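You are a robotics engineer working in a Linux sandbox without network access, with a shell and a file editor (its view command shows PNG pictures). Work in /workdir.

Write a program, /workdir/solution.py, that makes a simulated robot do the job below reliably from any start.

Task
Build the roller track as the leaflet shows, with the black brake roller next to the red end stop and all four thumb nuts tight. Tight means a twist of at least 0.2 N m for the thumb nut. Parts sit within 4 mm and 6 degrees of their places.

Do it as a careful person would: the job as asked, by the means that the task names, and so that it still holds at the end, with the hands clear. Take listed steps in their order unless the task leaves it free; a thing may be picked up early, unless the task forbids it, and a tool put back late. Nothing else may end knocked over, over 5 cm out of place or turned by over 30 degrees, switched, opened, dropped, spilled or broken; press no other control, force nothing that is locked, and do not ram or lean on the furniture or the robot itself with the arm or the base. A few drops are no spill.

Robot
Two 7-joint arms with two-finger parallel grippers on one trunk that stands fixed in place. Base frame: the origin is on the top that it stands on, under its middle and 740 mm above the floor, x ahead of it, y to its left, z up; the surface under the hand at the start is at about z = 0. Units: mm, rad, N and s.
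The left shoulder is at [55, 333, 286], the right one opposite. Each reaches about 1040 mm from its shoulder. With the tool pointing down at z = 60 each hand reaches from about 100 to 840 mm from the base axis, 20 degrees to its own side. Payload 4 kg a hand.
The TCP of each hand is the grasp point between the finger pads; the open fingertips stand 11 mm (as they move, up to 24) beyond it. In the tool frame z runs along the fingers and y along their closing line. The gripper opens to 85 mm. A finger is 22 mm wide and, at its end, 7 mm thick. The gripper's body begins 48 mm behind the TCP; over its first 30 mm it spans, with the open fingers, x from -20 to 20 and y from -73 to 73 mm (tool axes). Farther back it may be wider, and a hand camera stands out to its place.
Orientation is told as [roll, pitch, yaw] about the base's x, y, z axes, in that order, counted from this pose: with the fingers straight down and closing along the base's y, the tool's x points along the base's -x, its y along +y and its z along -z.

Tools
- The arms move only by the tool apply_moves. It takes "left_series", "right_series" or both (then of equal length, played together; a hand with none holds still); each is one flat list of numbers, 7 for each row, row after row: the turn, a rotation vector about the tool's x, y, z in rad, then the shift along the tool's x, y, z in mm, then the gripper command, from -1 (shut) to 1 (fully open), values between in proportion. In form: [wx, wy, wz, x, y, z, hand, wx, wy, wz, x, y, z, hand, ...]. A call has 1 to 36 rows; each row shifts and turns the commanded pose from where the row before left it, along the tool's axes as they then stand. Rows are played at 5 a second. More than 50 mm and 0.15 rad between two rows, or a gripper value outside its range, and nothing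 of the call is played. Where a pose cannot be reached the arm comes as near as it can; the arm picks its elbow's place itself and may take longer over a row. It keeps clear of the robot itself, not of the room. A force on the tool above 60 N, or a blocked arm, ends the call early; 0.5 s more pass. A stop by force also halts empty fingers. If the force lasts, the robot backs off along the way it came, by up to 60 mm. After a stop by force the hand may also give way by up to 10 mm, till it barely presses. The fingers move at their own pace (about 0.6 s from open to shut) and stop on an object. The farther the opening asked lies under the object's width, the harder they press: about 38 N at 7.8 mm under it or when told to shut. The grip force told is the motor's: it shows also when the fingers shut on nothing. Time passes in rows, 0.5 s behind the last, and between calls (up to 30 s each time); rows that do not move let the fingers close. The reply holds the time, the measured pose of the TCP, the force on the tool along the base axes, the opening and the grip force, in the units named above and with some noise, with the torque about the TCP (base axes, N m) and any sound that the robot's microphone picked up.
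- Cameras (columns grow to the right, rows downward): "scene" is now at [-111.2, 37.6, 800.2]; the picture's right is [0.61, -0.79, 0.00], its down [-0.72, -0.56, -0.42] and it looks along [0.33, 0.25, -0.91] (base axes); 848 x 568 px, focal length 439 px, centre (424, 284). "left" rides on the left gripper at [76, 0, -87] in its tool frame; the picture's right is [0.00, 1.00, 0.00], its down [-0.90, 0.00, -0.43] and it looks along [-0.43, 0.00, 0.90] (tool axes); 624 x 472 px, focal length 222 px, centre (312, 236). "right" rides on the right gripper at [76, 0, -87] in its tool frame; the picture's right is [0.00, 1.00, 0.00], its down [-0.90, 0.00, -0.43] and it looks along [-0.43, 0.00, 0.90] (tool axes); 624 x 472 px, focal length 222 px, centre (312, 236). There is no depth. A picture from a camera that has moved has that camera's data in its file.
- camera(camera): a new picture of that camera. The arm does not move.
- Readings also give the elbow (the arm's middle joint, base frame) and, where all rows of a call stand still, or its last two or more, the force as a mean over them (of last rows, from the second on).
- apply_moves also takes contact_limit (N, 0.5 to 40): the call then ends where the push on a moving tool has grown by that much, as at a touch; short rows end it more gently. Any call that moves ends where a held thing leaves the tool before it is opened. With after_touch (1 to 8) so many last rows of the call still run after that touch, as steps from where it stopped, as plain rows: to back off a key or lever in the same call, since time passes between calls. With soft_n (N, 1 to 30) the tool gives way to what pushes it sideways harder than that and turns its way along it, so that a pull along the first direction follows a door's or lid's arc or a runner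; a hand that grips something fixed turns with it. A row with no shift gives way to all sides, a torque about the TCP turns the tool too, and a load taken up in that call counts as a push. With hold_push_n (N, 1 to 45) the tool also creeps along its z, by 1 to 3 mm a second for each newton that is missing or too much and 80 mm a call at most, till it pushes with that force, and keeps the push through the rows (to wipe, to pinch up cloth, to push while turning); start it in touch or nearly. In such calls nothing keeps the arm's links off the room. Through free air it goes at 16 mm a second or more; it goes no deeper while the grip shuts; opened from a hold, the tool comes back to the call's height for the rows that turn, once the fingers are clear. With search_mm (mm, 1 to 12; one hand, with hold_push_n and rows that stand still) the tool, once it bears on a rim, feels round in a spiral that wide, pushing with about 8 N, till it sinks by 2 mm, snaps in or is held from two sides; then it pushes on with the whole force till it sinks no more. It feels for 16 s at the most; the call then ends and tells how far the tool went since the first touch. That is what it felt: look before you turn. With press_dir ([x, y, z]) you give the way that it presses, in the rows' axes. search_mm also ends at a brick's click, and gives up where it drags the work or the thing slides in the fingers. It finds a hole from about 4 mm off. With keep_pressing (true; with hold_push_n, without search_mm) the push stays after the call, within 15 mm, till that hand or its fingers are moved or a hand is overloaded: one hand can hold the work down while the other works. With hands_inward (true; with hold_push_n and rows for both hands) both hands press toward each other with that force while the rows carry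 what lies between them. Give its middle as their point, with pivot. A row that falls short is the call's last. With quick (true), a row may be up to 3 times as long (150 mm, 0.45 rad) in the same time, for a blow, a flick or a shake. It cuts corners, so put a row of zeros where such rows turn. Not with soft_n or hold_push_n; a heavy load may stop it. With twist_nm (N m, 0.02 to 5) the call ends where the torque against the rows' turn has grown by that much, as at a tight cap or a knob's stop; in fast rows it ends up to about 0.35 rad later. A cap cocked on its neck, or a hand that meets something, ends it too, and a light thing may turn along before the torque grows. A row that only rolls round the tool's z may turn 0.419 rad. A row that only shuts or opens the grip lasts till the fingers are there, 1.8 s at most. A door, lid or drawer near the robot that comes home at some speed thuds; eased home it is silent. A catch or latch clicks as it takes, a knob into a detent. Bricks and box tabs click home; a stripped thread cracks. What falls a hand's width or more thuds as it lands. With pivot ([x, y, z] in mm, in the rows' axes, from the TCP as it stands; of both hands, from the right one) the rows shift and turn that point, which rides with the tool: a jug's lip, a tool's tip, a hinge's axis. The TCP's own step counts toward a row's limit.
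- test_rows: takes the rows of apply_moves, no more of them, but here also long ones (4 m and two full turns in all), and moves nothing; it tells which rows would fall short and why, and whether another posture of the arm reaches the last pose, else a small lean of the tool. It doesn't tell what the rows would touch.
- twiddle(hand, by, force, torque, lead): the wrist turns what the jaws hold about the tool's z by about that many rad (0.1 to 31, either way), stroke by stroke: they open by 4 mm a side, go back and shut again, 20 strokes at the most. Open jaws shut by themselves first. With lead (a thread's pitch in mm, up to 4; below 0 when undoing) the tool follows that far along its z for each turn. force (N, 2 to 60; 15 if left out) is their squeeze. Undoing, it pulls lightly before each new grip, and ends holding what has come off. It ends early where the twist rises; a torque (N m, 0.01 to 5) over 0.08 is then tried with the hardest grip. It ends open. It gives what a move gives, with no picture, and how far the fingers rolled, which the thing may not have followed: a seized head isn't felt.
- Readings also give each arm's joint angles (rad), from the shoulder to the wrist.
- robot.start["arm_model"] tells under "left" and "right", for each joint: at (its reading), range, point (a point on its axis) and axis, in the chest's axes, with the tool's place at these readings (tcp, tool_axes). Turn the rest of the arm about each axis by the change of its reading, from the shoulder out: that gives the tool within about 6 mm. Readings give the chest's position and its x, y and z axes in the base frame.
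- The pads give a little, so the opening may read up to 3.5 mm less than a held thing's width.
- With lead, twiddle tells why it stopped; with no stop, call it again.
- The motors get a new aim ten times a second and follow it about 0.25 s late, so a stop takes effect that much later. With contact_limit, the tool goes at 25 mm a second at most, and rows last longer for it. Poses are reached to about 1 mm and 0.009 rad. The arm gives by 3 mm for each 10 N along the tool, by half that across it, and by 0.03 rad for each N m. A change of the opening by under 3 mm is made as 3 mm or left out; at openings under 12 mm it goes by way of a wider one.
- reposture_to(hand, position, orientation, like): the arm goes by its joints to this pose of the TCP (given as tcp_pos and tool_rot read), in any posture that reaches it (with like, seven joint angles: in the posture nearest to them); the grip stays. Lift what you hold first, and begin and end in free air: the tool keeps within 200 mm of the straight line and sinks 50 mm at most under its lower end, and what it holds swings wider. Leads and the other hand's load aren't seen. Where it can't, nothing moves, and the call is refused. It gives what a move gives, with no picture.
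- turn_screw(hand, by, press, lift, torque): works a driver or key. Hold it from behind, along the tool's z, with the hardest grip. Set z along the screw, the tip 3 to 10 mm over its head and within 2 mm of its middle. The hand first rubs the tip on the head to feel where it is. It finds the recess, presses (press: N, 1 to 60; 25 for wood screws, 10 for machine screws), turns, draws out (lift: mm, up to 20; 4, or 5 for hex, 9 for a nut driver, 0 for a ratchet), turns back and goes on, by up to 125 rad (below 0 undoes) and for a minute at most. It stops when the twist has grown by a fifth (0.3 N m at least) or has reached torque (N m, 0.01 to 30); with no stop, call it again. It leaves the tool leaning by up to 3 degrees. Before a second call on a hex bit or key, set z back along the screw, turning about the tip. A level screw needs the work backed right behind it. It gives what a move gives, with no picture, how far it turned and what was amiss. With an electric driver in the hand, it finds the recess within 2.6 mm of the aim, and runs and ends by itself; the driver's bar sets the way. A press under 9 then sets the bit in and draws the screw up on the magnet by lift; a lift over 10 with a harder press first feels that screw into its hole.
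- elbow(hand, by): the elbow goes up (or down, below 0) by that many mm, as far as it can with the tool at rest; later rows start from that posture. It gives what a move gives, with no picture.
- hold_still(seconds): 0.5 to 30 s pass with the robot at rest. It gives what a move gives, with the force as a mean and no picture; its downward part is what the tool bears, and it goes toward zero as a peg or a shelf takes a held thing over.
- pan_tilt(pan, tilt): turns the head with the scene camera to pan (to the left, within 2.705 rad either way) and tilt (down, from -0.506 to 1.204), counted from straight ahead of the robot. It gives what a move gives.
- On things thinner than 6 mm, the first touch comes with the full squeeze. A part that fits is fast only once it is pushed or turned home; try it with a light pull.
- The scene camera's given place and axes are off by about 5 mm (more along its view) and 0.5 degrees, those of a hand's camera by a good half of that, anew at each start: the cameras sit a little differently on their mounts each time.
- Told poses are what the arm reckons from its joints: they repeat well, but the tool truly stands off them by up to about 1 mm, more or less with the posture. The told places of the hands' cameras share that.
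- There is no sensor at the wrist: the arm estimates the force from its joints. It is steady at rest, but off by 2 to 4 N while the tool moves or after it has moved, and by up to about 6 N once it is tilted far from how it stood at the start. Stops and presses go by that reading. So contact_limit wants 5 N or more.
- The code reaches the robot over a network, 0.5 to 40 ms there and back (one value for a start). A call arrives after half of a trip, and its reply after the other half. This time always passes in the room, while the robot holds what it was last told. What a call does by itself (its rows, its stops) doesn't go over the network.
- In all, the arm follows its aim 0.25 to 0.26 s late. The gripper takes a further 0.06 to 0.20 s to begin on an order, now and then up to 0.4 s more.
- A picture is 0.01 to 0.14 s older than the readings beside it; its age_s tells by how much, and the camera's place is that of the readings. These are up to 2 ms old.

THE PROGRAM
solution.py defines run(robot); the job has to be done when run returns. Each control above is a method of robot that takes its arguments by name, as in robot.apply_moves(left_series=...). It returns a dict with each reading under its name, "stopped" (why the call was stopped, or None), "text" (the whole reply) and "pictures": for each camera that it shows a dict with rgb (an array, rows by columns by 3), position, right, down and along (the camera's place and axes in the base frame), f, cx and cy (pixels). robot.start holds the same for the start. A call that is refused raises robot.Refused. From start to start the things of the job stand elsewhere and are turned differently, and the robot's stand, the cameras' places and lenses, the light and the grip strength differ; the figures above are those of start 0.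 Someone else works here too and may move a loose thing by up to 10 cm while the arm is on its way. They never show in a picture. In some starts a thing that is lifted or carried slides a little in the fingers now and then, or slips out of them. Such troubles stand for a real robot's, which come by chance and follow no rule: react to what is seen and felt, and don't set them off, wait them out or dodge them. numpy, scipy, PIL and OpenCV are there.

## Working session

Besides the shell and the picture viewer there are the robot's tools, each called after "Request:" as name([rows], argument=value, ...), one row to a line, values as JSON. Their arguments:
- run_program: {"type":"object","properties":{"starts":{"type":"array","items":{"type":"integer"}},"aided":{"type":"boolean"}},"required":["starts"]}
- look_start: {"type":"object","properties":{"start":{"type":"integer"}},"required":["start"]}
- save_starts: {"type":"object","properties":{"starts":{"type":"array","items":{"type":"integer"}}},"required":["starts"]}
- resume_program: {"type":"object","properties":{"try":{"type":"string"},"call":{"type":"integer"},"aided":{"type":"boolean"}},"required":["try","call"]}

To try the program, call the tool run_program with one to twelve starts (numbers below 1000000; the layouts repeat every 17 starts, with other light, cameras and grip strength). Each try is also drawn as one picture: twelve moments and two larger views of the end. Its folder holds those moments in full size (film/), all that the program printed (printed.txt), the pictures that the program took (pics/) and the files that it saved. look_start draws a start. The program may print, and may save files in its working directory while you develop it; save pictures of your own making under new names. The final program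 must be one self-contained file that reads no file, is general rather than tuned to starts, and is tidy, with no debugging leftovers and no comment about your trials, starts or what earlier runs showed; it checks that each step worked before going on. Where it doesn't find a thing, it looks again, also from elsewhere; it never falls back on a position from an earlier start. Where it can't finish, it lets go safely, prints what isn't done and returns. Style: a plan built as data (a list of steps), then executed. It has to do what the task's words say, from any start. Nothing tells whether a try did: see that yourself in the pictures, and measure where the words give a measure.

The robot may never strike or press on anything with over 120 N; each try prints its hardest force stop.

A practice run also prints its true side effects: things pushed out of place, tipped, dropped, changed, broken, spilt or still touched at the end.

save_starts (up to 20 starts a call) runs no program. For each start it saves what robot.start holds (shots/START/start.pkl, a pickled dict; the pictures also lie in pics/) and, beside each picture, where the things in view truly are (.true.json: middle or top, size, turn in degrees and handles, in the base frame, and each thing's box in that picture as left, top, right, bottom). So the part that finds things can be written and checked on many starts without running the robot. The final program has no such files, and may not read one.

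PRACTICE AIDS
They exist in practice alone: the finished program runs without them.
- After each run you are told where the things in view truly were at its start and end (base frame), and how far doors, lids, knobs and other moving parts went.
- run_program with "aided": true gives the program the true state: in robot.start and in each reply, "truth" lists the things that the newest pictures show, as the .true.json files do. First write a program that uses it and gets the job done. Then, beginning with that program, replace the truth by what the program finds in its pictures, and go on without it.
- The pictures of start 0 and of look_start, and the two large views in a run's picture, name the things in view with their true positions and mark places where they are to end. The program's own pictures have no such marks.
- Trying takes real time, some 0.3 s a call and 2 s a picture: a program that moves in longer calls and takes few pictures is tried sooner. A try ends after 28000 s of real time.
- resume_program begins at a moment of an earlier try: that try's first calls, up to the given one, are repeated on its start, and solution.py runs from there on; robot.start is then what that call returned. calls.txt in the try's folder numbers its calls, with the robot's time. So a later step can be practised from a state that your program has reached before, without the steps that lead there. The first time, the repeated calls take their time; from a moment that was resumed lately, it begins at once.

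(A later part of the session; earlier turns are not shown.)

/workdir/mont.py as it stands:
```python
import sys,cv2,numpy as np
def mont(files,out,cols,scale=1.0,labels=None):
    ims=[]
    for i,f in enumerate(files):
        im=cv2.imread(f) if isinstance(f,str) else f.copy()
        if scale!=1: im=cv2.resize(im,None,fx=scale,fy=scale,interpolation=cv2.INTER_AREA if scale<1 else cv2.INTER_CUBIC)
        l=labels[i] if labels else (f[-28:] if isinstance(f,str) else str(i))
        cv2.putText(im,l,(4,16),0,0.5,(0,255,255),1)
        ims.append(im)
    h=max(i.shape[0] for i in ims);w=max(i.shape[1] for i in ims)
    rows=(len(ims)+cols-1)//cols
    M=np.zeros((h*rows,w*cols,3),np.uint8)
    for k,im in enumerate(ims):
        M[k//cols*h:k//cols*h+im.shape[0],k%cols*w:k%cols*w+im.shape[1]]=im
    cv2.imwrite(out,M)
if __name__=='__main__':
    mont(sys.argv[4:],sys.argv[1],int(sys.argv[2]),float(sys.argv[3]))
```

```bash
cd /workdir && cat src/60_job.py
```

```text
# ---------------------------------------------------------------- the plan

@dataclass(frozen=True, eq=False)
class Step:
    action: str          # a method of Job
    text: str
    part: Part = None
    seat: tuple = None   # x, y, z and yaw of the part in the frame's axes


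ACROSS = np.pi / 2
NUT_LOOSE, NUT_TIGHT = 62.0, 56.0    # heights of a nut's middle
PLAN = [
    Step("survey", "find the frame"),
    Step("calibrate", "measure the frame"),
    *[Step("fit", f"fit track roller {k + 1}", ROLLER, (SLOTS[k], 0, 30, ACROSS)) for k in range(4)],
    Step("fit", "fit the brake roller", BRAKE, (SLOTS[4], 0, 30, ACROSS)),
    Step("fit", "fit the end stop", STOP, (SLOTS[5], 0, 40, ACROSS)),
    *[Step("fit", f"fit guide rail {k + 1}", RAIL, (0, y, 56, 0)) for k, y in enumerate((STUD_Y, -STUD_Y))],
    *[Step(action, f"{action} thumb nut {k + 1}", NUT, (*stud, NUT_LOOSE, 0))
      for k, stud in enumerate(STUDS) for action in ("fit", "tighten")],
    Step("inspect", "check the track"),
]
ATTEMPTS = 6
CLEAR = 86.0         # fingertips and loads travel at this height or above
LEANS = (0.0, -0.2, 0.2, -0.4, 0.4)
TWIST = 0.3          # N m that a nut has to resist
THREAD = 2 * np.pi * (NUT_LOOSE - NUT_TIGHT)    # rad from its first turn to its seat


@dataclass
class Move:
    """One way to take a part from where it lies to a goal."""
    cost: float
    arm: Arm
    lying: np.ndarray
    goal: np.ndarray
    grip: np.ndarray      # the tool in the part's axes
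    relay: bool = False   # the goal is a spot on the table, on the way to the seat


def above(tool, width):
    """The pose over a grip from which the hand looks and travels."""
    return raised(tool, max(35.0, CLEAR + finger_tip(width) - tool[2, 3]))


def lifted(part, placed):
    """The part at the height at which it is carried."""
    return raised(placed, max(25.0, CLEAR + part.half[2] - placed[2, 3]))


def levelled(placed):
    return flat_pose(*placed[:3, 3], heading(placed))


def misplacement(part, placed, seat):
    """How far the part's ends are from those of its seat: along, across and in height."""
    length = 0 if part is NUT else part.half[0]
    ends = apply(inverse(seat) @ placed, [[-length, 0, 0], [length, 0, 0]])
    return np.abs(ends[ends[:, 0].argsort()] - [[-length, 0, 0], [length, 0, 0]]).max(0)


class Job:
    """What is known of the table, and the actions that the plan names."""

    def __init__(self, robot):
        self.robot = robot
        readings = dict(robot.start)
        self.arms = [Arm(robot, name, readings) for name in HANDS]
        self.arm = None
        self.room = Room([arm.shoulder for arm in self.arms])
        self.views = deque(maxlen=7)
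        self.frame = None
        self.fitted = {}    # step: pose of its part
        self.turned = {}    # step: rad that its nut has been turned

    # ------------------------------------------------------------ getting about

    def travel(self, arm, goal):
        """Rise to the travelling height and go to a pose."""
        if arm.load is None:
            rise = CLEAR + finger_tip(arm.opening) - arm.aim[2, 3]
        else:
            part, hold = arm.load
            rise = CLEAR - apply(arm.aim @ hold, np.vstack(part.body))[:, 2].min()
        start = arm.polar_now()
        poses = between(arm.aim, raised(arm.aim, rise), 25) + [raised(arm.aim, rise)] if rise > 8 else []
        start[2] += rise * bool(poses)
        arm.parked = False
        arm.follow(poses + route(arm, self.room, start, arm.polar(goal[None])[0]) + [goal])

    def park(self, arm):
        """Put a hand aside, high up on its own side."""
        if arm.parked:
            return
        now = arm.polar_now()
        spots = [(430, bearing, 310) for bearing in (1.0, 1.4, 1.9)] + [(350, bearing, 520) for bearing in (-0.5, -0.2)]
        places = np.array([[radius, arm.side * bearing, z, np.clip(now[3] + change, 1.2, 5.1), 0, 0]
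                           for radius, bearing, z in spots for change in (-1, 0, 1)])
        tools = arm.from_polar(places)
        cost = row_count(now, places) + 30 * ramp(self.room.clearance(tools, arm.spheres), 80, 0)
        cost += 100 * (places[:, 2] > 500) + 30 * ramp(np.linalg.norm((tools - self.frame)[:, :2, 3], axis=1), 600, 300)
        for index, place in enumerate(places):
            arc = np.linspace([place[0], now[1], *place[2:]], place, 12)
            cost[index] += 1000 * (self.room.to_wall(arm.from_polar(arc)[:, :3, 3]).min() < 95)
        self.travel(arm, tools[cost.argmin()])
        arm.parked = True

    def use(self, arm):
        for other in self.arms:
            if other is not arm:
                self.park(other)
        self.arm = arm

    def distance_cost(self, arm, tools):
        return row_count(arm.polar_now(), arm.polar(tools)) / 50 + 0.5 * (arm is not self.arm)

    def viewpoint(self, arm, points, height, spins):
        """The best pose to see the points from, with its cost."""
        centre = points.mean(0)
        spots = flat_pose(*centre[:2], height)[None] + np.zeros((81, 1, 1))
        spots[:, :3, 3] += grid(*[np.linspace(-280, 280, 9)] * 2, [0])
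        spots[:, :3, :3] = TOOL_DOWN
        places = np.array([[*place[:3], spin, 0, lean] for place in arm.polar(spots)
                           for spin in spins for lean in (-0.35, 0, 0.25)])
        tools = arm.from_polar(places)
        cost = effort(arm, self.room, tools, hand_spheres(85)) + 4 * (1 - arm.sees(tools, points))
        cost += np.linalg.norm(apply_each(tools, arm.mount[:3, 3]) - centre, axis=1) / 150
        return cost.min(), tools[cost.argmin()]

    # ------------------------------------------------------------ looking

    def keep(self, view):
        self.room.note(view)
        self.views.appendleft(view)
        return view

    def look_from_head(self):
        return self.keep(View(self.robot.camera(camera="scene")["pictures"]["scene"]))

    def look_at(self, centre, size=130, height=215):
        """Show a patch of the table to the hand that sees it best."""
        points = centre * [1, 1, 0] + grid(*[np.linspace(-size, size, 5)] * 2, [20])
        points = points[self.room.distance(points) > 0]
        options = []
        for arm in self.arms if len(points) else []:
            cost, tool = self.viewpoint(arm, points, height, np.linspace(0.8, 5.5, 6))
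            options.append((cost + self.distance_cost(arm, tool[None])[0], arm, tool))
        cost, arm, tool = min(options, key=lambda option: option[0], default=(np.inf, None, None))
        if np.isinf(cost):
            return None
        self.use(arm)
        arm.opening = 85
        with suppress(Trouble):
            self.travel(arm, tool)
        return self.keep(arm.look())

    def pictures(self):
        """The latest pictures of the table, then new ones from all around."""
        yield from list(self.views)
        yield self.look_from_head()
        back = flat_pose(*self.frame[:3, 3], heading(self.room.wall))
        for x, y in ((0, -380), (0, 380), (0, 0), (-200, -300), (-200, 300), (-200, 0), (200, -380),
                     (200, 380), (0, -620), (0, 620), (170, 0)):
            view = self.look_at(apply(back, [x, y, 0]))
            if view is not None:
                yield view

    def built(self, without=None):
        """(solids, pose) of the parts on the frame."""
        return [(step.part.body, placed) for step, placed in self.fitted.items() if step.part is not without]

    def on_frame(self, placed):
        return (np.abs(apply(inverse(self.frame), placed[:3, 3])[:2]) < [BAR_END + 15, BAR_Y + 25]).all()

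    def find(self, part, view):
        """Where loose parts of a kind lie in a picture, as (quality, pose)."""
        if part not in view.found:
            view.found[part] = []
            for score, guess in self.search(part, view):
                quality, placed = self.measure(part, view, guess) if score > 0.4 else (0, None)
                if quality > 0.36 and not any(overlap(part, placed, other) for _, other in view.found[part]):
                    view.found[part].append((quality * (0.5 + score / 2), placed))
        fitted = [placed for step, placed in self.fitted.items() if step.part is part]
        return [(quality, placed) for quality, placed in view.found[part]
                if not any(overlap(part, placed, other) for other in view.outdated + fitted)]

    def search(self, part, view):
        """Likely places of a part on the mat, within reach of the frame."""
        eye = view.camera[:3, 3]
        window = TABLE if view.tool is None else Window(*eye[:2], *[np.clip(2 * eye[2], 380, 600)] * 2)
        allowed = TABLE.values(cv2.blur(self.room.bare, (41, 41)), window.points) > 0.15
        allowed &= (self.room.distance(window.points) > 0) & window.inside(self.frame, 750, 420)
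        places = search_nuts(view) if part is NUT else search_part(view, part, window, allowed)
        return [(score, place) for score, place in places
                if window.values(allowed, place[:3, 3]) and np.linalg.norm(place[:2, 3] - eye[:2]) < 2 * eye[2]]

    def measure(self, part, view, guess):
        """Fit a part to a likely place, at each height at which it may lie there."""
        results = []
        for level in part.levels:
            start = flat_pose(*view.on_level(view.project(guess[:3, 3]), level), heading(guess))
            raised_up = level != part.levels[0]
            if raised_up and (view.tool is None or not self.on_frame(start)):
                continue
            depth = 5 if raised_up or part in ROLLERS else 0.5
            tilt = 0.08 if raised_up and part is not NUT else 0.001
            placed, share = fit_part(view, part, start, [10, 6, depth, 0.001, tilt, 0.06], (10, 6, 3, 2))
            if part is RAIL and share > 0.3:
                placed, share = fit_part(view, part, slid(view, part, placed, 75), [4, 2, depth, 0.001, tilt, 0.01])
            results.append((share * ramp(filling(view, part, placed), 0.55, 0.8), placed))
        return max(results, key=lambda result: result[0])

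    def frame_in(self, view, hidden):
        """The frame's pose as this picture shows it."""
        placed, share = fit(view, FRAME_MODEL, self.frame, [1.2, 1.2, 0.6, 0.001, 0.001, 0.003], (5, 3, 2), hidden)
        return levelled(placed) if share > 0.3 and apart(placed, self.frame) < 4 else self.frame

    def seat_in(self, view, step, hidden):
        """A step's seat as this picture shows it."""
        if step.part is not NUT:
            return self.frame_in(view, hidden + self.built()) @ flat_pose(*step.seat)
        guess = self.frame @ flat_pose(*step.seat[:2], 0)
        stud, share = fit(view, STUD_MODEL, guess, [1.2, 1.2, 0.2, 0, 0, 0], (4, 3, 2), hidden)
        return raised(stud if share > 0.4 and apart(stud, guess) < 3.5 else guess, step.seat[2])

    def seated(self, step, view):
        """The part's pose, if the picture shows it in its seat."""
        part, hidden = step.part, self.built(without=step.part)
        seat = self.frame @ flat_pose(*step.seat) if part is NUT else self.seat_in(view, step, [])
        tilt = 0.001 if part is NUT else 0.04
        placed, share = fit_part(view, part, seat, [3, 3, 4, 0.001, tilt, 0.02], (8, 5, 3, 2), hidden * (part is RAIL))
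        limits = [4, 4, 9] if part is NUT else [4.5, 3, 6]
        if share > 0.45 and filling(view, part, placed) > 0.7 and (misplacement(part, placed, seat) < limits).all():
            return placed
        return None

    # ------------------------------------------------------------ choosing a grip

    def crowding(self, part, lying, tools):
        """Cost of fingers that would come down on something beside the part."""
        half, tip = part.opening / 2, finger_tip(part.opening)
        pads = ride(tools, grid((-10, 0, 10), (-half - 7, -half - 3, half + 3, half + 7), [tip]))
        beside = (np.abs(apply(inverse(lying), pads))[..., :2] > np.add(part.half[:2], 6)).any(-1)
        links = ride(tools, grid((-12, 0, 12), (-half - 28, -half - 14, half + 14, half + 28), [tip - 46]))
        studs = apply(self.frame, [[*stud, STUD_TOP] for stud in STUDS])
        near_stud = np.linalg.norm(links[:, :, None, :2] - studs[:, :2], axis=3).min(2) < 12
        return (beside & ~self.room.is_bare(pads)).mean(1) + (near_stud & (links[..., 2] < STUD_TOP + 5)).any(1)

    def moves(self, part, lying, goal):
        """All ways to take a part to a goal, the best first."""
        moves = []
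        for arm, offset, lean in product(self.arms, part.offsets, LEANS):
            grip = part.grip(offset, lean)
            spheres = loaded_spheres(part, inverse(grip))
            picks, puts = lying @ part.turns @ grip, goal @ part.turns @ grip
            costs = []
            for tools, placed, low in ((picks, lying, hand_spheres(part.opening)), (puts, goal, hand_spheres(part.opening))):
                high = raised(tools, lifted(part, placed)[2, 3] - placed[2, 3])
                costs.append(np.maximum(effort(arm, self.room, tools, low), effort(arm, self.room, high, spheres)))
            costs[0] += self.distance_cost(arm, picks) + self.crowding(part, lying, picks)
            carry = row_count(arm.polar(picks)[:, None], arm.polar(puts)) / 40
            total = costs[0][:, None] + costs[1] + carry + 2.5 * abs(lean) + 0.5 * part.offsets.index(offset)
            i, j = np.unravel_index(total.argmin(), total.shape)
            if np.isfinite(total[i, j]):
                moves.append(Move(total[i, j], arm, lying @ part.turns[i], goal @ part.turns[j], grip))
        return sorted(moves, key=lambda move: move.cost)

    def free_spots(self, part, near, yaws):
        """Places on the bare mat where a part can be laid down, the nearest first."""
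        length, width, height = part.half
        footprint = grid(np.arange(-length - 30, length + 31, 6), np.arange(-width - 28, width + 29, 6), [0])
        centres = TABLE.points[::8, ::8].reshape(-1, 3)
        centres = centres[np.linalg.norm(centres - near * [1, 1, 0], axis=1).argsort()]
        for centre, yaw in product(centres[self.room.is_bare(centres)], yaws):
            spot = flat_pose(*centre[:2], height, yaw)
            points = apply(spot, footprint)
            beside_frame = (np.abs(apply(inverse(self.frame), points))[:, :2] > [BAR_END + 5, BAR_Y + 20]).any(1)
            if beside_frame.all() and self.room.is_bare(points).all() and self.room.distance(points).min() > 30:
                yield spot

    def relays(self, part, lying, goal):
        """Ways to a spot on the table from which the part can go on to the goal."""
        yaws = [0.0] if part is NUT else [heading(lying), heading(goal), heading(goal) + ACROSS]
        middle = np.mean([arm.shoulder for arm in self.arms], 0) + [300, 0, 0]
        moves = []
        for spot in islice(self.free_spots(part, middle, yaws), 0, 90, 3):
            there, onward = self.moves(part, lying, spot), self.moves(part, spot, goal)
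            if there and onward:
                moves.append(replace(there[0], cost=there[0].cost + onward[0].cost + 1, relay=True))
< truncated lines 291-329 >
...ound within reach")

    def sidestep(self, part, lying):
        """How far the fingers keep off a roller's middle, to pass a close neighbour."""
        if part not in ROLLERS:
            return 0.0
        others = [apply(inverse(lying), placed[:3, 3]) for kind in ROLLERS for _, placed in self.find(kind, self.views[0])]
        return -1.6 * np.sign(sum(np.sign(y) for x, y, _ in others if abs(x) < 60 and 20 < abs(y) < 41))

    def pick(self, part, move):
        """Grip a part, and see where along it the fingers have closed."""
        arm = move.arm
        grip = move.lying @ flat_pose(0, self.sidestep(part, move.lying), 0) @ move.grip
        arm.settle(raised(grip, part.half[2] - part.tip_level + 12), 0.9 if part in ROLLERS else 1.8)
        arm.reach_down(grip[2, 3])
        arm.grip(0)
        if not arm.holds(part):
            raise Trouble(f"the fingers did not get the {part.name}")
        hold = inverse(move.grip) @ flat_pose(*apply(inverse(arm.tool @ inverse(move.grip)), move.lying[:3, 3]) * [1, 0, 1])
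        arm.load = part, hold
        self.measure_load(arm, arm.look(), [1.5, 0.4, 0.3, 0.002, 0.004, 0.003])

    @staticmethod
    def measure_load(arm, view, spread=(1.0, 0.4, 1.5, 0.003, 0.02, 0.003)):
        """Update how the part sits in the fingers. A large slide or turn needs clear evidence."""
        part, hold = arm.load
        expected = view.tool @ hold
        best, share = fit_part(view, part, expected, spread, (5, 3, 2, 2))
        guesses = [] if part is NUT else [slid(view, part, expected, 45)]
        if share < 0.5:
            guesses += [expected @ nudge([slide, 0, drop, 0, tilt, 0])
                        for slide, drop, tilt in product((0, -8, 8), (0, -6), (0, -0.15, 0.15))]
        for guess in guesses:
            placed, other = fit_part(view, part, guess, [4, 0.4, 3, 0.003, 0.05, 0.003], (10, 6, 3, 2))
            if other > share + 0.12 or np.linalg.norm((guess - expected)[:3, 3]) > 8 and other > share + 0.02:
                best, share = placed, other
        if share < 0.3:
            raise Trouble(f"the {part.name} is not in the fingers as it should be")
        arm.load = part, inverse(view.tool) @ best

    def insert(self, step, move):
        """Carry the part over its seat, measure both in one picture, and set it in."""
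        arm, part = move.arm, step.part
        turned = inverse(self.frame @ flat_pose(*step.seat)) @ move.goal
        outward = self.frame[:3, 1] * np.sign(step.seat[1]) * (part is RAIL)
        hover = pose(-24 * outward) @ lifted(part, move.goal) @ flat_pose(22 * (part is NUT), 0, 0)
        lead = (STUD_TOP if part in (RAIL, NUT) else BAR_TOP) + part.half[2] + 7 - step.seat[2]
        ends = np.outer((-1, 1), [{RAIL: STUD_X, NUT: 0}.get(part, BAR_Y), 0, 0]) - UP * part.half[2]
        for _ in range(3):
            if self.on_frame(arm.tool) and arm.is_caught():
                return
            self.travel(arm, hover @ inverse(arm.load[1]))
            view = arm.look()
            self.measure_load(arm, view)
            hold = arm.load[1]
            seat = self.seat_in(view, step, [(part.body, view.tool @ hold)]) @ turned @ inverse(hold)
            if np.isinf(effort(arm, self.room, seat[None], hand_spheres(part.opening))[0]):
                break
            arm.settle(raised(seat, lead), 0.6, apply(hold, ends))
            if part is RAIL and arm.sink(seat[2, 3] + 10) < 3:    # on its studs, it keeps outward, off the rollers' ends
                arm.ease(raised(pose(1.3 * outward) @ arm.aim, seat[2, 3] + 8 - arm.tool[2, 3]))
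            short = arm.sink(seat[2, 3])
            if not arm.holds(part):
                break
            if short < (3.5 if part in (RAIL, NUT) else 7):
                return
        if not (arm.holds(part) and self.on_frame(arm.tool) and arm.is_caught()):
            raise Trouble(f"the {part.name} did not go into its seat")

    def set_down(self, arm, spot):
        """Lay the part on the table."""
        self.travel(arm, lifted(arm.load[0], spot) @ inverse(arm.load[1]))
        with suppress(Trouble):
            self.measure_load(arm, arm.look())
        arm.line(raised(spot, 14) @ inverse(arm.load[1]))
        arm.ease(raised(spot, -2) @ inverse(arm.load[1]))

    def release(self, arm, opening):
        """Let go, rise and look at the place."""
        arm.load = None
        arm.grip(opening)
        arm.line(above(arm.aim, opening), 20)
        return self.keep(arm.look())

    def recover(self):
        """After trouble: empty the hand with care, and see how things stand."""
        arm = self.arm
        if arm is None or arm.parked:
            return
        if arm.load is not None and arm.holds(arm.load[0]):
            part, hold = arm.load
            placed = arm.aim @ hold
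            for spot in islice(self.free_spots(part, placed[:3, 3], heading(placed) + np.array([0, 0.8, -0.8])), 200):
                tools = np.array([spot, lifted(part, spot)]) @ inverse(hold)
                if effort(arm, self.room, tools, arm.spheres).max() < 1:
                    with suppress(Trouble):
                        self.set_down(arm, spot)
                    break
            if arm.holds(part):
                arm.ease(raised(arm.aim, part.half[2] - (arm.aim @ hold)[2, 3] - 2))
        self.release(arm, max(arm.width + 7, 34))

    # ------------------------------------------------------------ the plan's actions

    def survey(self, _):
        """Find the frame, the wall and the leaflets."""
        if self.views:
            pan, tilt = self.robot.start["head pan, tilt"]
            self.robot.pan_tilt(pan=pan + 0.35 * (-1) ** len(self.views), tilt=min(tilt, 1.1))
            self.look_from_head()
        else:
            for view in [arm.first_view for arm in self.arms] + [View(self.robot.start["pictures"]["scene"])]:
                self.keep(view)
        score, frame = search_frame(self.views)
        if score < 0.4:
            raise Trouble("the frame is not in view")
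        self.room.find_wall(frame)
        self.frame = flat_pose(*frame[:3, 3], heading(self.room.wall) - ACROSS)
        leaflets = search_leaflets(self.views, TABLE, self.frame, heading(self.room.wall), 5)
        self.room.leaflets = [place for score, place in leaflets
                              if score > 0.5 and 60 < apply(inverse(self.frame), place[:3, 3])[1] < 330]

    def calibrate(self, _):
        """Let each hand see the frame from several sides; that measures the frame and the hand's camera."""
        tops = apply(self.frame, np.vstack(FRAME_TOPS))
        views = {}
        for arm in reversed(self.arms):
            self.use(arm)
            arm.opening, arm.mount, views[arm] = 85, MOUNT, []
            for spin in sorted((0.9, 2.4, 3.9, 5.4), reverse=bool(arm.polar_now()[3] > np.pi)):
                cost, tool = self.viewpoint(arm, tops, 150, (spin - 0.3, spin, spin + 0.3))
                if cost < 7:
                    self.travel(arm, tool)
                    views[arm].append(arm.look())
        frame, doubt = self.frame, 20.0
        for arm in sorted(self.arms, key=lambda arm: np.linalg.norm(arm.shoulder - frame[:3, 3])):
            shifts = (0, -9, 9, -18, 18) if doubt > 1 else (0,)    # one edge of a slot can pass for the other
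            error, measured, share = max((calibrate(views[arm], frame @ flat_pose(shift, 0, 0), doubt) for shift in shifts),
                                         key=lambda result: result[2])
            if share < 0.45:
                raise Trouble("the frame was not seen well")
            arm.mount = MOUNT @ error
            for view in views[arm]:
                view.camera = view.tool @ arm.mount
                del view.free
            frame, doubt = levelled(measured), 0.7
        views = sum(views.values(), [])
        self.frame = frame if stop_end_votes(views, frame) > 0 else frame @ flat_pose(0, 0, 0, np.pi)
        for index, leaflet in enumerate(self.room.leaflets):
            window = Window(*leaflet[:2, 3], 300, 300, 2.5)
            score, place = search_leaflets(views, window, frame, heading(leaflet), 1)[0]
            if score > 0.6 and apart(place, leaflet) < 40:
                self.room.leaflets[index] = place
        for view in views:
            self.room.note(view)
        self.views.appendleft(views[-1])

    def fit(self, step):
        """Take a part to its seat, by way of a spot on the table if no hand reaches both."""
        part, goal = step.part, self.frame @ flat_pose(*step.seat)
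        for _ in range(4):
            move = self.approach(part, goal)
            placed = self.seated(step, self.views[0]) if overlap(part, move.lying, goal) else None
            if placed is None:
                self.pick(part, move)
                if move.relay:
                    self.set_down(move.arm, move.goal)
                else:
                    self.insert(step, move)
                view = self.release(move.arm, part.opening)
                if move.relay:
                    continue
                placed = self.seated(step, view)
            if placed is not None:
                self.fitted[step] = placed
                return
            break
        raise Trouble(f"the {part.name} is not in its seat")

    def sectors(self, stud):
        """For each hand and lean, the widest range of yaws in which it can turn a nut: (worth, arm, grip, low, high)."""
        for arm, lean in product(self.arms, (0, -0.3, 0.3, -0.42, 0.42)):
            grip = NUT.grip(0, lean)
            room_for_elbow = self.room.to_wall(np.array([arm.shoulder, (arm.shoulder + stud) / 2])).min()
            half = np.clip((room_for_elbow - 140) / 130, 1.2, 2.4)
            yaws = np.arctan2(*(stud - arm.shoulder)[1::-1]) + np.pi + np.arange(-half, half + 0.01, 0.1)
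            tools = np.array([flat_pose(*stud, yaw) @ grip for yaw in yaws])
            free = (arm.leeway(tools) > 0.05) & (self.room.clearance(tools, hand_spheres(NUT.opening)) > 12)
            for usable, run_ in groupby(zip(yaws, free), key=lambda pair: pair[1]):
                low, *_, high = [yaw for yaw, _ in run_] * 2
                if usable and high - low > 0.55:
                    yield (high - low) * (0.3 if lean else 1) * (1.5 if arm is self.arm else 1), arm, grip, low, high

    def tighten(self, step):
        """Run a nut down in strokes of the wrist, until it resists with enough twist."""
        stud = apply(self.frame, [*step.seat[:2], NUT_TIGHT + 0.5])
        sectors = list(self.sectors(stud))
        if not sectors:
            raise Trouble("no hand can turn this nut")
        _, arm, grip, low, high = max(sectors, key=lambda sector: sector[0])
        self.use(arm)
        arm.opening = NUT.opening
        middle = (low + high) / 2
        yaw = np.clip(middle + wrap(tool_yaw(arm.aim) - middle), low, high)
        over = above(flat_pose(*stud, yaw) @ grip, NUT.opening)
        if apart(arm.aim, over) > 8 or angle_between(arm.aim, over) > 0.1:
            self.travel(arm, over)
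            self.keep(arm.look())
        nut = self.seated(step, self.views[0])
        if nut is None:
            fitting = next(other for other in PLAN if other.seat == step.seat)
            self.fitted.pop(fitting, None)
            self.turned[step] = 0.0
            self.fit(fitting)
            raise Trouble("the nut had left its stud")
        stud[:2] = nut[:2, 3]
        tool = flat_pose(*stud, yaw) @ grip
        arm.settle(raised(tool, 24), 1.0)
        arm.reach_down(tool[2, 3])
        twists = [0.0]
        while max(twists) < TWIST or sum(twist > TWIST / 2 for twist in twists) < 2:
            done = self.turned.get(step, 0.0)
            if done > THREAD + 14:
                break
            length = min(high - low, max(THREAD - done, 0.9 if max(twists) < TWIST / 2 else 0.6))
            start = yaw if yaw - low > min(length, 1.5) else middle + length / 2
            end = max(low, start - length)
            twists.append(self.stroke(arm, stud, grip, yaw, start, end))
            self.turned[step], yaw = done + start - end, end
        view = self.release(arm, NUT.opening)
        if max(twists) < 0.75 * TWIST or self.seated(step, view) is None:
            self.turned[step] = THREAD / 2
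            raise Trouble("the nut is not tight")

    @staticmethod
    def stroke(arm, stud, grip, yaw, start, end):
        """Turn back open from yaw to start, then shut to end. Returns the twist that the nut resisted with."""
        def roll(a, b):
            step = 0.4 if grip[2, 2] < -0.999 else 0.14
            return [flat_pose(*stud, angle) @ grip for angle in np.linspace(a, b, int(abs(b - a) / step) + 2)]

        back, forth = roll(yaw, start), roll(start, end)
        arm.aim = arm.tool
        back[:1] = between(arm.aim, back[0])
        stopped = arm.play(back + forth, [NUT.opening] * len(back) + [0] * len(forth))
        held, torque = arm.holds(NUT), arm.reading("torque")[2]
        arm.grip(NUT.opening)
        if stopped or not held:
            raise Trouble(stopped or "the fingers did not get the nut")
        return torque - arm.reading("torque")[2]

    def inspect(self, _):
        """See that all parts are still in their seats, and refit any that is not."""
        unseen = list(self.fitted)
        for x in (0, -90, 90):
            view = self.look_at(apply(self.frame, [x, 0, 0]), 120, 190)
            unseen = [step for step in unseen if view is None or self.seated(step, view) is None]
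            if not unseen:
                return
        raise Trouble("not confirmed: " + ", ".join(step.text for step in unseen))

    def leave(self):
        for arm in sorted(self.arms, key=lambda arm: arm is not self.arm):
            with suppress(Trouble):
                self.park(arm)

    def carry_out(self, step):
        """Try a step several times. Returns whether it is done."""
        for _ in range(1 if step.action == "inspect" else ATTEMPTS):
            try:
                getattr(self, step.action)(step)
                return True
            except (Trouble, self.robot.Refused) as trouble:
                print(f"{step.text}: {trouble}")
            with suppress(Trouble, self.robot.Refused):
                self.recover()
        return False


def overlap(part, a, b):
    """Whether two poses of a part can only be the same piece."""
    along, across = np.abs(apply(inverse(b), a[:3, 3])[:2])
    return along < 1.2 * part.half[0] and across < part.half[1] + 6


def apply_each(poses, point):
    return ride(poses, np.array([point]))[:, 0]


def run(robot):
    job = Job(robot)
    left_to_do = list(PLAN)
    while left_to_do and job.carry_out(left_to_do[0]):
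        left_to_do.pop(0)
    if job.frame is not None:
        job.leave()
    print("Not done: " + "; ".join(step.text for step in left_to_do) if left_to_do else "The track is built.")
```

```bash
cd /workdir && sed -n 286,332p src/60_job.py; cat dev.py res.py x4.py build.py lg.sh ed.py
```

```text
        moves = []
        for spot in islice(self.free_spots(part, middle, yaws), 0, 90, 3):
            there, onward = self.moves(part, lying, spot), self.moves(part, spot, goal)
            if there and onward:
                moves.append(replace(there[0], cost=there[0].cost + onward[0].cost + 1, relay=True))
        return sorted(moves, key=lambda move: move.cost)

    def choose(self, part, places, goal):
        """The best move that the robot can make, for any of the places where such a part lies."""
        for ways in (self.moves, self.relays):
            moves = [replace(move, cost=move.cost - 3 * quality - 5 * self.on_frame(lying))
                     for quality, lying in places for move in ways(part, lying, goal)]
            for move in sorted(moves, key=lambda move: move.cost)[:12]:
                self.use(move.arm)
                pick, put = (lifted(part, placed) @ move.grip for placed in (move.lying, move.goal))
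                if move.arm.can_pass([pick, move.lying @ move.grip, pick, put, move.goal @ move.grip]):
                    return move
        return None

    # ------------------------------------------------------------ handling parts

    def approach(self, part, goal):
        """Bring a hand over a part, and measure the part from there."""
        pictures, fresh = self.pictures(), None
        for _ in range(30):
            view = fresh or next(pictures, None)
            if view is None:
                break
            places = self.find(part, view)
            if view is fresh:
                places = [place for place in places if overlap(part, place[1], move.lying)] or places
            move = self.choose(part, places, goal) if places else None
            if move is None:
                fresh = None
                continue
            arm, over = move.arm, above(move.lying @ move.grip, part.opening)
            for older in self.views:
                older.outdated.append(move.lying)
            if view is fresh and apart(arm.aim, over) < 25 and angle_between(arm.aim, over) < 0.3:
                return move
            arm.opening = part.opening
            self.travel(arm, over)
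            fresh = self.keep(arm.look())
        raise Trouble(f"no {part.name} found within reach")

    def sidestep(self, part, lying):
        """How far the fingers keep off a roller's middle, to pass a close neighbour."""
import pickle as _pk, traceback as _tb, time as _tm
np.set_printoptions(precision=1,suppress=True,linewidth=200)
def p6(T): return np.r_[T[:3,3],1000*turn_vector(T[:3,:3])].round(1)
def p4(T): return None if T is None else np.r_[T[:3,3],np.degrees(heading(T)),np.degrees(np.arcsin(T[2,0]))].round(1)
_LOG=[None]
def log(*a):
    if _LOG[0] is None: _LOG[0]=open('log.txt','w')
    _print(*a,file=_LOG[0],flush=True)
import builtins as _bi
_print=_bi.print
def print(*a): _print(*a);log('PRINT',*a)
class Rec:
    def __init__(s,robot):
        s._r=robot;s.start=robot.start;s.Refused=robot.Refused;s.n=0;s.last=dict(robot.start);s.truth=robot.start.get('truth');s.job=None;s.t=0
    def __getattr__(s,name):
        def f(**k):
            try: r=getattr(s._r,name)(**k)
            except s.Refused as e:
                log('   REFUSED',name,e);raise
            s.n+=1;s.t=r.get('time_s',s.t)
            if r.get('truth'): s.truth=r['truth']
            if name=='camera':
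                d=dict(r['pictures'][k['camera']]);d['st']={a:b for a,b in s.last.items() if a not in('pictures','truth')};d['truth']=r.get('truth');d['cam']=k['camera']
                for a in s.job.arms:
                    if a.name==k['camera']: d['mount']=a.mount;d['load']=a.load and (a.load[0].name,a.load[1])
                d['frame']=s.job.frame
                d.pop('rgb');_pk.dump(d,open(f'c{s.n:04d}.pkl','wb'));log(f'   [{s.n} pic {k["camera"]}]')
            elif name!='test_rows':
                s.last={a:b for a,b in r.items() if a not in('pictures','truth')}
                extra=[l for l in r['text'].split('\n') if not l.startswith(('time_s','left_','right_','chest','head','left joints','right joints'))]
                h='left' if 'left_series' in k else 'right' if 'right_series' in k else k.get('hand','left')
                o={a:b for a,b in k.items() if not a.endswith('series')}
                log(f'   [{s.n} {name[:5]} {h[0]} {len(k.get(h+"_series",[]))//7} t={s.t}]',o or '',np.array(r[h+'_tcp_pos']),'w',r[h+'_width'],r[h+'_finger_force'],'F',np.array(r[h+'_contact_force']),'Tz',r[h+'_torque'][2],'q',np.array(r[h+'_joint angles'])[[0,1,2,6]],' | '.join(extra))
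            elif 'fall short' in r['text']: log('   test',r['text'][:300].replace('\n',' | '))
            return r
        return f
def _wrap(cls,name,show):
    f=getattr(cls,name)
    def g(s,*a,**k):
        r=f(s,*a,**k)
        try: m=show(s,r,*a,**k)
        except Exception as e: m='show failed '+repr(e)
        if m: log('  ',name,m)
        return r
    setattr(cls,name,g)
def _near(J,part,T):
    c=[x for x in (J.robot.truth or []) if x['name']==part.name]
    if not c or T is None: return ''
    x=min(c,key=lambda x:np.linalg.norm(np.array(x['centre'])-T[:3,3]))
    dy=(np.degrees(heading(T))-x['yaw']-(90 if part in(ROLLER,BRAKE,STOP) else 0)+90)%180-90
    return f" err {T[:3,3]-x['centre']}"+('' if part is NUT else f' {dy:.1f}')
_wrap(Job,'find',lambda s,r,part,v:f'{part.name} '+'; '.join(f'{q:.2f} {p4(p)}{_near(s,part,p)}' for q,p in r)+' .')
_wrap(Job,'choose',lambda s,m,part,pl,g:'none' if m is None else f'{m.arm.name} {m.cost:.2f} {p4(m.lying)} lean {-np.arcsin(m.grip[0,2]):.1f} off {m.grip[0,3]:.0f} relay {m.relay}')
_ml=Job.measure_load
def _m(s,arm,v,*a):
    part,hold=arm.load;_ml(arm,v,*a);r=arm.load[1];log('   measure_load',p6(r@TOOL4),'change',p6(inverse(hold)@r)[[0,2,4]],_near(s,part,v.tool@r));return r
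Job.measure_load=_m
_wrap(Job,'seat_in',lambda s,r,v,st,h:f'{p6(inverse(s.frame@flat_pose(*st.seat))@r)}')
_wrap(Job,'seated',lambda s,r,st,v:f'{st.text} '+('NONE'+_near(s,st.part,s.frame@flat_pose(*st.seat)) if r is None else f'{p6(inverse(s.frame@flat_pose(*st.seat))@r)}'+_near(s,st.part,r)))
_wrap(Job,'calibrate',lambda s,r,st:f'{p4(s.frame)} '+' '.join(str(p6(inverse(MOUNT)@a.mount)) for a in s.arms)+' leaflets '+' '.join(str(p4(l)) for l in s.room.leaflets))
_wrap(Job,'survey',lambda s,r,st:f'{p4(s.frame)} wall {p4(s.room.wall)} leaflets '+' '.join(str(p4(l)) for l in s.room.leaflets))
TOOL4=pose([0,0,0],TOOL_DOWN)
_stroke=Job.stroke
def _s(*a):
    r=_stroke(*a);log(f'   stroke {a[-2]-a[-1]:.1f} twist {r:.2f}');return r
Job.stroke=staticmethod(_s)
_co=Job.carry_out
def _c(s,step):
    s.robot.job=s;i=PLAN.index(step)
    log(f'== {i} {step.text} call {s.robot.n} t={s.robot.t} cpu={_tm.process_time():.0f}')
    _pk.dump(dict(frame=s.frame,room=s.room.__dict__,fitted={PLAN.index(k):v for k,v in s.fitted.items()},arm=s.arm and s.arm.name,
        arms=[dict(mount=a.mount,parked=a.parked,opening=a.opening,aim=a.aim) for a in s.arms],call=s.robot.n),open(f's{i:02d}.pkl','wb'))
    return _co(s,step)
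Job.carry_out=_c
_run=run
def run(robot):
    r=Rec(robot)
    try: _run(r)
    except Exception:
        log(_tb.format_exc());_print(_tb.format_exc()[-600:])
    log('END',r.n,r.t)
"""res.py RUN START K [exp.py]: solution.py that resumes at plan step K"""
import sys,pickle,base64,zlib,subprocess,numpy as np,glob
r,s,k=map(int,sys.argv[1:4]);run=f'runs/{r:03d}_start{s}'
S=pickle.load(open(f'{run}/s{k:02d}.pkl','rb'));S['room']['bare']=(S['room']['bare']*255).astype(np.uint8)
st=pickle.load(open(f'shots/{s%17}/start.pkl','rb'))
pic={}
for f in sorted(glob.glob(run+'/c[0-9]*.pkl'))[:12]:
    c=pickle.load(open(f,'rb'))
    if c['cam']!='scene': pic[c['cam']]=({a:c[a] for a in ('position','right','down','along','f','cx','cy')},c['st'][c['cam']+'_tcp_pos'])
S['pic']=pic;S['arm_model']=st['arm_model'];S['k']=k
def plain(x):
    if isinstance(x,np.ndarray): return ('ND',x.tobytes(),str(x.dtype),x.shape)
    if isinstance(x,dict): return {a:plain(b) for a,b in x.items()}
    if isinstance(x,(list,tuple)): return [plain(b) for b in x]
    return x.item() if isinstance(x,np.generic) else x
blob=base64.b64encode(zlib.compress(pickle.dumps(plain(S)))).decode()
open('_res.py','w').write(f'''import base64,zlib
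def _un(x):
    if isinstance(x,tuple): return np.frombuffer(x[1],x[2]).reshape(x[3]).copy()
    if isinstance(x,dict): return {{a:_un(b) for a,b in x.items()}}
    return [_un(b) for b in x] if isinstance(x,list) else x
_S=_un(_pk.loads(zlib.decompress(base64.b64decode("{blob}"))))
def _run(r):
    r.start=dict(r.start);r.start['arm_model']=_S['arm_model']
    if 'left_tcp_pos' not in r.start: r.start.update(r.hold_still(seconds=0.5))
    r.start['pictures']={{h:dict(p,rgb=np.zeros((472,624,3))) for h,(p,t) in _S['pic'].items()}}
    job=Job(r);r.job=job
    for a,d in zip(job.arms,_S['arms']):
        a.mount,a.parked,a.opening=d['mount'],d['parked'],d['opening'];a.first_view=View(r.start['pictures'][a.name],_S['pic'][a.name][1],85)
        if a.name==_S['arm']: job.arm=a
    job.frame=_S['frame'];job.room.__dict__.update(_S['room']);job.room.bare=job.room.bare.astype(np.float32)/255
    job.fitted={{PLAN[i]:v for i,v in _S['fitted'].items()}}
    job.keep(job.arm.look())
    if 'experiment' in globals(): return experiment(job)
    for step in PLAN[_S['k']:]:
        if not job.carry_out(step): print('FAILED',step.text);break
''')
subprocess.run(['python3','build.py','dev.py','_res.py']+sys.argv[4:]);print('resume at call',S['call'])
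def experiment(job):
    step=PLAN[_S['k']];stud=apply(job.frame,[*step.seat[:2],NUT_TIGHT+.5])
    _,arm,grip,low,high=max(job.sectors(stud),key=lambda s:s[0]);log(low,high)
    nut=job.seated(step,job.views[0]);stud[:2]=nut[:2,3];arm.opening=NUT.opening
    middle=(low+high)/2;yaw=np.clip(middle+wrap(tool_yaw(arm.aim)-middle),low,high)
    tool=flat_pose(*stud,yaw)@grip;arm.settle(raised(tool,24),1.0);arm.reach_down(tool[2,3])
    def roll(a,b,step): return [flat_pose(*stud,x)@grip for x in np.linspace(a,b,int(abs(b-a)/step)+2)]
    done=0
    for i in range(22):
        length=high-low if done<30 else 1.6
        start=middle+length/2;arm.aim=arm.tool
        back=roll(yaw,start,.4);arm.play(back+back[-1:],[NUT.opening]*len(back)+[0])
        arm.opening=0;t0=arm.reading('torque')[2]
        st=arm.play(roll(start,start-length,.4 if done<30 else .14)[1:],twist_nm=0.28);t1=arm.reading('torque')[2]
        yaw=start-length+wrap(tool_yaw(arm.tool)-start+length);done+=start-yaw
        arm.grip(NUT.opening);log(f'STROKE {start-yaw:.2f} done {done:.1f} {t0} {t1} {arm.reading("torque")[2]} {st}')
import glob,sys
t=''.join(open(f).read() for f in sorted(glob.glob('src/*.py'))).rstrip()+'\n'
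open('sol.py','w').write(t)
if len(sys.argv)>1:
    open('solution.py','w').write(t+''.join('\n\n'+open(f).read() for f in sys.argv[1:] if f!='final'))
#!/bin/bash
# lg.sh run start pattern before after
f=runs/$(printf %03d $1)_start$2/log.txt
grep -v "pic \|^   find.*  \.$" $f | sed "s/{'contact_limit': 12}/CL/; s/the force on the tool changed by as much as was asked.*/TOUCH/; s/; the commanded pose is now the measured one//; s/'press_dir': \[[^]]*\]//; s/  */ /g; s/apply //" | grep -m${6:-1} -B$4 -A$5 -- "$3" | cut -c1-${W:-190}
def sub(f,a,b,c=1):
    f=f if '/' in f or f.endswith('.py') else __import__('glob').glob(f'src/{f}*')[0]
    t=open(f).read();assert t.count(a)>=1,(f,a);assert c==0 or t.count(a)==1,('multi',f,a);open(f,'w').write(t.replace(a,b))
```

```bash
cd /workdir && cat mock.py; cat dv.py; cat a2.py; ls runs; ls runs/013_start1 | head -20; tail -30 solution.py
```

```text
from dv import *
import sys
LAY=L('lay.pkl')
class Mock:
    class Refused(Exception): pass
    def __init__(s,n):
        s.start=L(f'shots/{n}/start.pkl');s.r=dict(s.start);s.rows=0;s.job=None;s.gap=99;s.top=0
        s.T={h:pose(s.r[h+'_tcp_pos'],Rotation.from_euler('xyz',s.r[h+'_tool_rot']).as_matrix()@TOOL_DOWN) for h in HANDS}
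    def test_rows(s,**k): return {'text':'ok'}
    def apply_moves(s,**k):
        for a in s.job.arms:
            h=a.name
            if h+'_series' in k:
                q=list(s.r[h+'_joint angles']);sp=a.polar_now()[3]
                for r in np.reshape(k[h+'_series'],(-1,7)):
                    assert np.linalg.norm(r[3:6])<=50 and (np.linalg.norm(r[:3])<=.15 or (np.linalg.norm(r[[0,1,3,4,5]])<1e-3 and abs(r[2])<=.419)),r
                    s.T[h]=s.T[h]@nudge(np.r_[r[3:6],r[:3]]);s.rows+=1
                    sp+=wrap(a.polar(s.T[h][None])[0,3]-sp);assert 0<sp<6.29,sp
                    s.gap=min(s.gap,s.job.room.clearance(s.T[h][None],a.spheres)[0])
                    if a.load: s.top=max(s.top,s.T[h][2,3])
                q[6]=a.side*(np.pi-sp);s.r[h+'_joint angles']=q
                s.r[h+'_tcp_pos']=s.T[h][:3,3];s.r[h+'_tool_rot']=Rotation.from_matrix(s.T[h][:3,:3]@TOOL_DOWN).as_euler('xyz')
        return {**{k:v for k,v in s.r.items() if k.startswith(HANDS)},'stopped':None,'text':''}
for n in map(int,sys.argv[1:]) if len(sys.argv)>1 else range(17):
    t0=time.time();r=Mock(n);J=Job(r);r.job=J;J.survey(None);o=[]
    try:
        tops=apply(J.frame,np.vstack(FRAME_TOPS))
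        for arm in reversed(J.arms):
            J.use(arm);c=[]
            for spin in sorted((0.9,2.4,3.9,5.4),reverse=bool(arm.polar_now()[3]>np.pi)):
                cost,tool=J.viewpoint(arm,tops,150,(spin-.3,spin,spin+.3));c.append(f'{arm.sees(tool[None],tops)[0]*100:.0f}'+('!' if cost>=7 else ''))
                if cost<7: J.travel(arm,tool)
            o.append('cal'+arm.name[0]+'/'.join(c))
        things={p:[flat_pose(*x['centre'],np.radians(x['yaw'])+(np.pi/2 if p in(ROLLER,BRAKE,STOP) else 0)) for x in LAY[n]['things'] if x['name']==p.name] for p in (ROLLER,BRAKE,STOP,RAIL,NUT)}
        for st in PLAN:
            if st.action=='fit':
                p=st.part;goal=J.frame@flat_pose(*st.seat)
                while things[p]:
                    m=J.choose(p,[(.5,x) for x in things[p]],goal)
                    if m is None: o.append(p.name[:2]+' NONE');break
                    a=m.arm;a.opening=p.opening;J.travel(a,above(m.lying@m.grip,p.opening));a.line(m.lying@m.grip);a.load=(p,inverse(m.grip))
                    J.travel(a,lifted(p,m.goal)@m.grip);a.line(m.goal@m.grip);a.load=None;a.line(above(a.aim,p.opening))
                    things[p]=[x for x in things[p] if apart(x,m.lying)>1]
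                    lean=-np.arcsin(m.grip[0,2])
                    o.append(p.name[:2]+a.name[0].upper()+(f'{lean:+.1f}' if abs(lean)>.01 else '')+('relay' if m.relay else '')+(f'({m.cost+1.5:.1f})' if m.cost>.5 else ''))
                    if not m.relay: break
                    things[p]=[m.goal]+things[p]
                else: o.append(p.name[:2]+' missing')
            if st.action=='tighten':
                stud=apply(J.frame,[*st.seat[:2],56.5]);_,a,g,lo,hi=max(J.sectors(stud),key=lambda x:x[0]);o.append(f'[{a.name[0]}{hi-lo:.1f}'+(f'{-np.arcsin(g[0,2]):+.1f}' if g[2,2]>-.999 else '')+']');J.use(a);J.travel(a,above(flat_pose(*stud,lo)@g,36))
        J.leave()
    except Trouble as e: o.append('TROUBLE '+str(e))
    print(n,' '.join(o),f'| rows {r.rows} gap {r.gap:.0f} top {r.top:.0f} {time.time()-t0:.0f}s',flush=True)
from sol import *
import pickle,json,time,glob
from mont import mont
np.set_printoptions(precision=2,suppress=True,linewidth=200)
def L(f): return pickle.load(open(f,'rb'))
def LV(f,h,mount=MOUNT):
    c=L(f);return View(c,c['st'][h+'_tcp_pos'],c['st'][h+'_width'],mount)
def draw(v,things,box=None,s=2,grip=False,pts=()):
    im=cv2.resize(np.ascontiguousarray(v.rgb[...,::-1]).astype(np.uint8),None,fx=s,fy=s,interpolation=cv2.INTER_CUBIC)
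    for solids,P in things:
        p,n=outline(v,solids,P,v.free,2.5)
        if len(p):
            for q in v.project(apply(P,p)): cv2.circle(im,tuple(np.round((q+.5)*s-.5).astype(int)),0 if s<4 else 1,(255,0,255),-1)
    for q in pts: cv2.circle(im,tuple(np.round((np.array(q)+.5)*s-.5).astype(int)),1,(0,255,255),-1)
    if grip:
        c,_=cv2.findContours(cv2.resize(v.free,None,fx=s,fy=s,interpolation=0).astype(np.uint8),cv2.RETR_LIST,cv2.CHAIN_APPROX_NONE);cv2.drawContours(im,c,-1,(0,0,255),1)
    if box: im=im[box[1]*s:box[3]*s,box[0]*s:box[2]*s]
    return im
def p6(T): return np.r_[T[:3,3],1000*turn_vector(T[:3,:3])]
import os
def pics(run):
    run=glob.glob(f'runs/{run:03d}_*')[0] if isinstance(run,int) else run
    ks=sorted(glob.glob(run+'/c[0-9]*.pkl'));ps=sorted((p for p in glob.glob(run+'/pics/*.png') if not os.path.basename(p).startswith('000_')),key=lambda p:int(os.path.basename(p).split('_')[0]))
    return {int(os.path.basename(k)[1:5]):(k,p) for k,p in zip(ks,ps)}
def RV(run,n,mounts=None):
    k,p=pics(run)[n];c=L(k);c['rgb']=cv2.imread(p)[...,::-1];h=c['cam']
    if h=='scene': v=View(c)
    else: v=View(c,c['st'][h+'_tcp_pos'],c['st'][h+'_width'],mounts[h] if mounts else c.get('mount',MOUNT))
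    v.c=c;return v
def RUN(r,s): return f'runs/{r:03d}_start{s}'
PARTS={p.name:p for p in (ROLLER,BRAKE,STOP,RAIL,NUT)}
def TP(v,part):
    return [flat_pose(*x['centre'],np.radians(x['yaw'])+(np.pi/2 if part in(ROLLER,BRAKE,STOP) else 0)) for x in (v.c['truth'] or []) if x['name']==part.name]
def save(name,ims,cols=2):
    h=max(i.shape[0] for i in ims);w=max(i.shape[1] for i in ims);rows=-(-len(ims)//cols)
    o=np.zeros((rows*h,cols*w,3),np.uint8)
    for k,i in enumerate(ims):
        if i.ndim==2: i=np.repeat((np.clip(i,0,1)*255).astype(np.uint8)[...,None],3,2)
        o[k//cols*h:k//cols*h+i.shape[0],k%cols*w:k%cols*w+i.shape[1]]=i
    cv2.imwrite('v/'+name+'.png',o)
def crop(m,box,s): return cv2.resize(m[box[1]:box[3],box[0]:box[2]],None,fx=s,fy=s,interpolation=0)
def boxat(v,p,w=80,h=110):
    c=v.project(p).astype(int);x=int(np.clip(c[0]-w,0,v.shape[1]-2*w));y=int(np.clip(c[1]-h,0,v.shape[0]-2*h));return (x,y,x+2*w,y+2*h)
from dv import *
import sys
run=RUN(int(sys.argv[1]),int(sys.argv[2]));part=globals()[sys.argv[3]]
ims=[]
for n in map(int,sys.argv[4:]):
    v=RV(run,n);im=draw(v,[(part.solids,T) for T in TP(v,part)],s=1);cv2.putText(im,str(n),(5,20),0,.7,(255,255,255),2);ims.append(im)
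save('a',ims,3)
002_start13
003_start13
004_start13
005_start13
006_start13
007_start13
008_start13
009_start13
010_start13
011_start13
011_start30
012_start0
012_start13
012_start5
013_start0
013_start1
013_start12
013_start14
013_start15
013_start2
013_start3
013_start4
013_start5
013_start7
013_start8
013_start9
c0003.pkl
c0005.pkl
c0007.pkl
c0009.pkl
c0012.pkl
c0014.pkl
c0016.pkl
c0018.pkl
c0021.pkl
c0026.pkl
c0028.pkl
c0033.pkl
c0036.pkl
c0041.pkl
c0043.pkl
c0048.pkl
c0052.pkl
c0058.pkl
c0060.pkl
c0065.pkl
    if 'left_tcp_pos' not in r.start: r.start.update(r.hold_still(seconds=0.5))
    r.start['pictures']={h:dict(p,rgb=np.zeros((472,624,3))) for h,(p,t) in _S['pic'].items()}
    job=Job(r);r.job=job
    for a,d in zip(job.arms,_S['arms']):
        a.mount,a.parked,a.opening=d['mount'],d['parked'],d['opening'];a.first_view=View(r.start['pictures'][a.name],_S['pic'][a.name][1],85)
        if a.name==_S['arm']: job.arm=a
    job.frame=_S['frame'];job.room.__dict__.update(_S['room']);job.room.bare=job.room.bare.astype(np.float32)/255
    job.fitted={PLAN[i]:v for i,v in _S['fitted'].items()}
    job.keep(job.arm.look())
    if 'experiment' in globals(): return experiment(job)
    for step in PLAN[_S['k']:]:
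        if not job.carry_out(step): print('FAILED',step.text);break


def experiment(job):
    step=PLAN[_S['k']];stud=apply(job.frame,[*step.seat[:2],NUT_TIGHT+.5])
    _,arm,grip,low,high=max(job.sectors(stud),key=lambda s:s[0]);log(low,high)
    nut=job.seated(step,job.views[0]);stud[:2]=nut[:2,3];arm.opening=NUT.opening
    middle=(low+high)/2;yaw=np.clip(middle+wrap(tool_yaw(arm.aim)-middle),low,high)
    tool=flat_pose(*stud,yaw)@grip;arm.settle(raised(tool,24),1.0);arm.reach_down(tool[2,3])
    def roll(a,b,step): return [flat_pose(*stud,x)@grip for x in np.linspace(a,b,int(abs(b-a)/step)+2)]
    done=0
    for i in range(22):
        length=high-low if done<30 else 1.6
        start=middle+length/2;arm.aim=arm.tool
        back=roll(yaw,start,.4);arm.play(back+back[-1:],[NUT.opening]*len(back)+[0])
        arm.opening=0;t0=arm.reading('torque')[2]
        st=arm.play(roll(start,start-length,.4 if done<30 else .14)[1:],twist_nm=0.28);t1=arm.reading('torque')[2]
        yaw=start-length+wrap(tool_yaw(arm.tool)-start+length);done+=start-yaw
        arm.grip(NUT.opening);log(f'STROKE {start-yaw:.2f} done {done:.1f} {t0} {t1} {arm.reading("torque")[2]} {st}')
```

Request:
resume_program(try="013_start1", call=196, aided=true)

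```text
start 1: the program ran to its end; ended at 401 s after 69 calls; force stops 0; side effects: none; picture: runs/014_start1/film.png
truly, at the start (base frame, mm): track roller middle [196.0, 293.0, 22.0], turned 128.0 degrees; track roller middle [222.0, 259.0, 22.0], turned 128.0 degrees; track roller middle [275.0, 191.0, 22.0], turned 128.0 degrees; track roller middle [301.0, 157.0, 22.0], turned 128.0 degrees; brake roller middle [245.0, 229.0, 22.0], turned 128.0 degrees; end stop middle [390.0, -455.0, 26.0], turned -90.0 degrees; guide rail middle [340.0, -345.0, 16.0], turned 0.0 degrees; guide rail middle [360.0, -405.0, 16.0], turned 5.0 degrees; thumb nut middle [281.0, -558.0, 8.0], turned -59.0 degrees; thumb nut middle [271.0, -484.0, 8.0], turned 89.0 degrees; thumb nut middle [224.0, -503.0, 8.0], turned -28.0 degrees; leaflet middle [581.0, -93.0, 133.0], turned -99.0 degrees; network card middle [380.0, -650.0, 26.0], turned -90.0 degrees; roll guide middle [285.0, -625.0, 27.0], turned -90.0 degrees
truly, at the end (base frame, mm): track roller middle [306.0, -105.0, 30.0], turned 90.0 degrees; track roller middle [305.0, -155.0, 30.0], turned 90.0 degrees; track roller middle [305.0, -54.0, 30.0], turned 90.0 degrees; track roller middle [305.0, -4.0, 30.0], turned 90.0 degrees; brake roller middle [305.0, -206.0, 30.0], turned 90.0 degrees; end stop middle [305.0, -245.0, 40.0], turned -90.0 degrees; guide rail middle [238.0, -131.0, 56.0], turned 90.0 degrees; guide rail middle [373.0, -129.0, 56.0], turned 90.0 degrees; thumb nut middle [237.0, 22.0, 56.0], turned -10.0 degrees; thumb nut middle [271.0, -484.0, 8.0], turned 89.0 degrees; thumb nut middle [224.0, -503.0, 8.0], turned -28.0 degrees; roller rest middle [247.0,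 227.0, 6.0], turned -52.0 degrees; purple route label middle [266.0, 617.0, 75.0], turned -90.0 degrees; yellow route label middle [266.0, 556.0, 75.0], turned -90.0 degrees; label dispenser middle [301.0, 678.0, 38.0], turned -90.0 degrees; leaflet middle [581.0, -93.0, 133.0], turned -99.0 degrees
```

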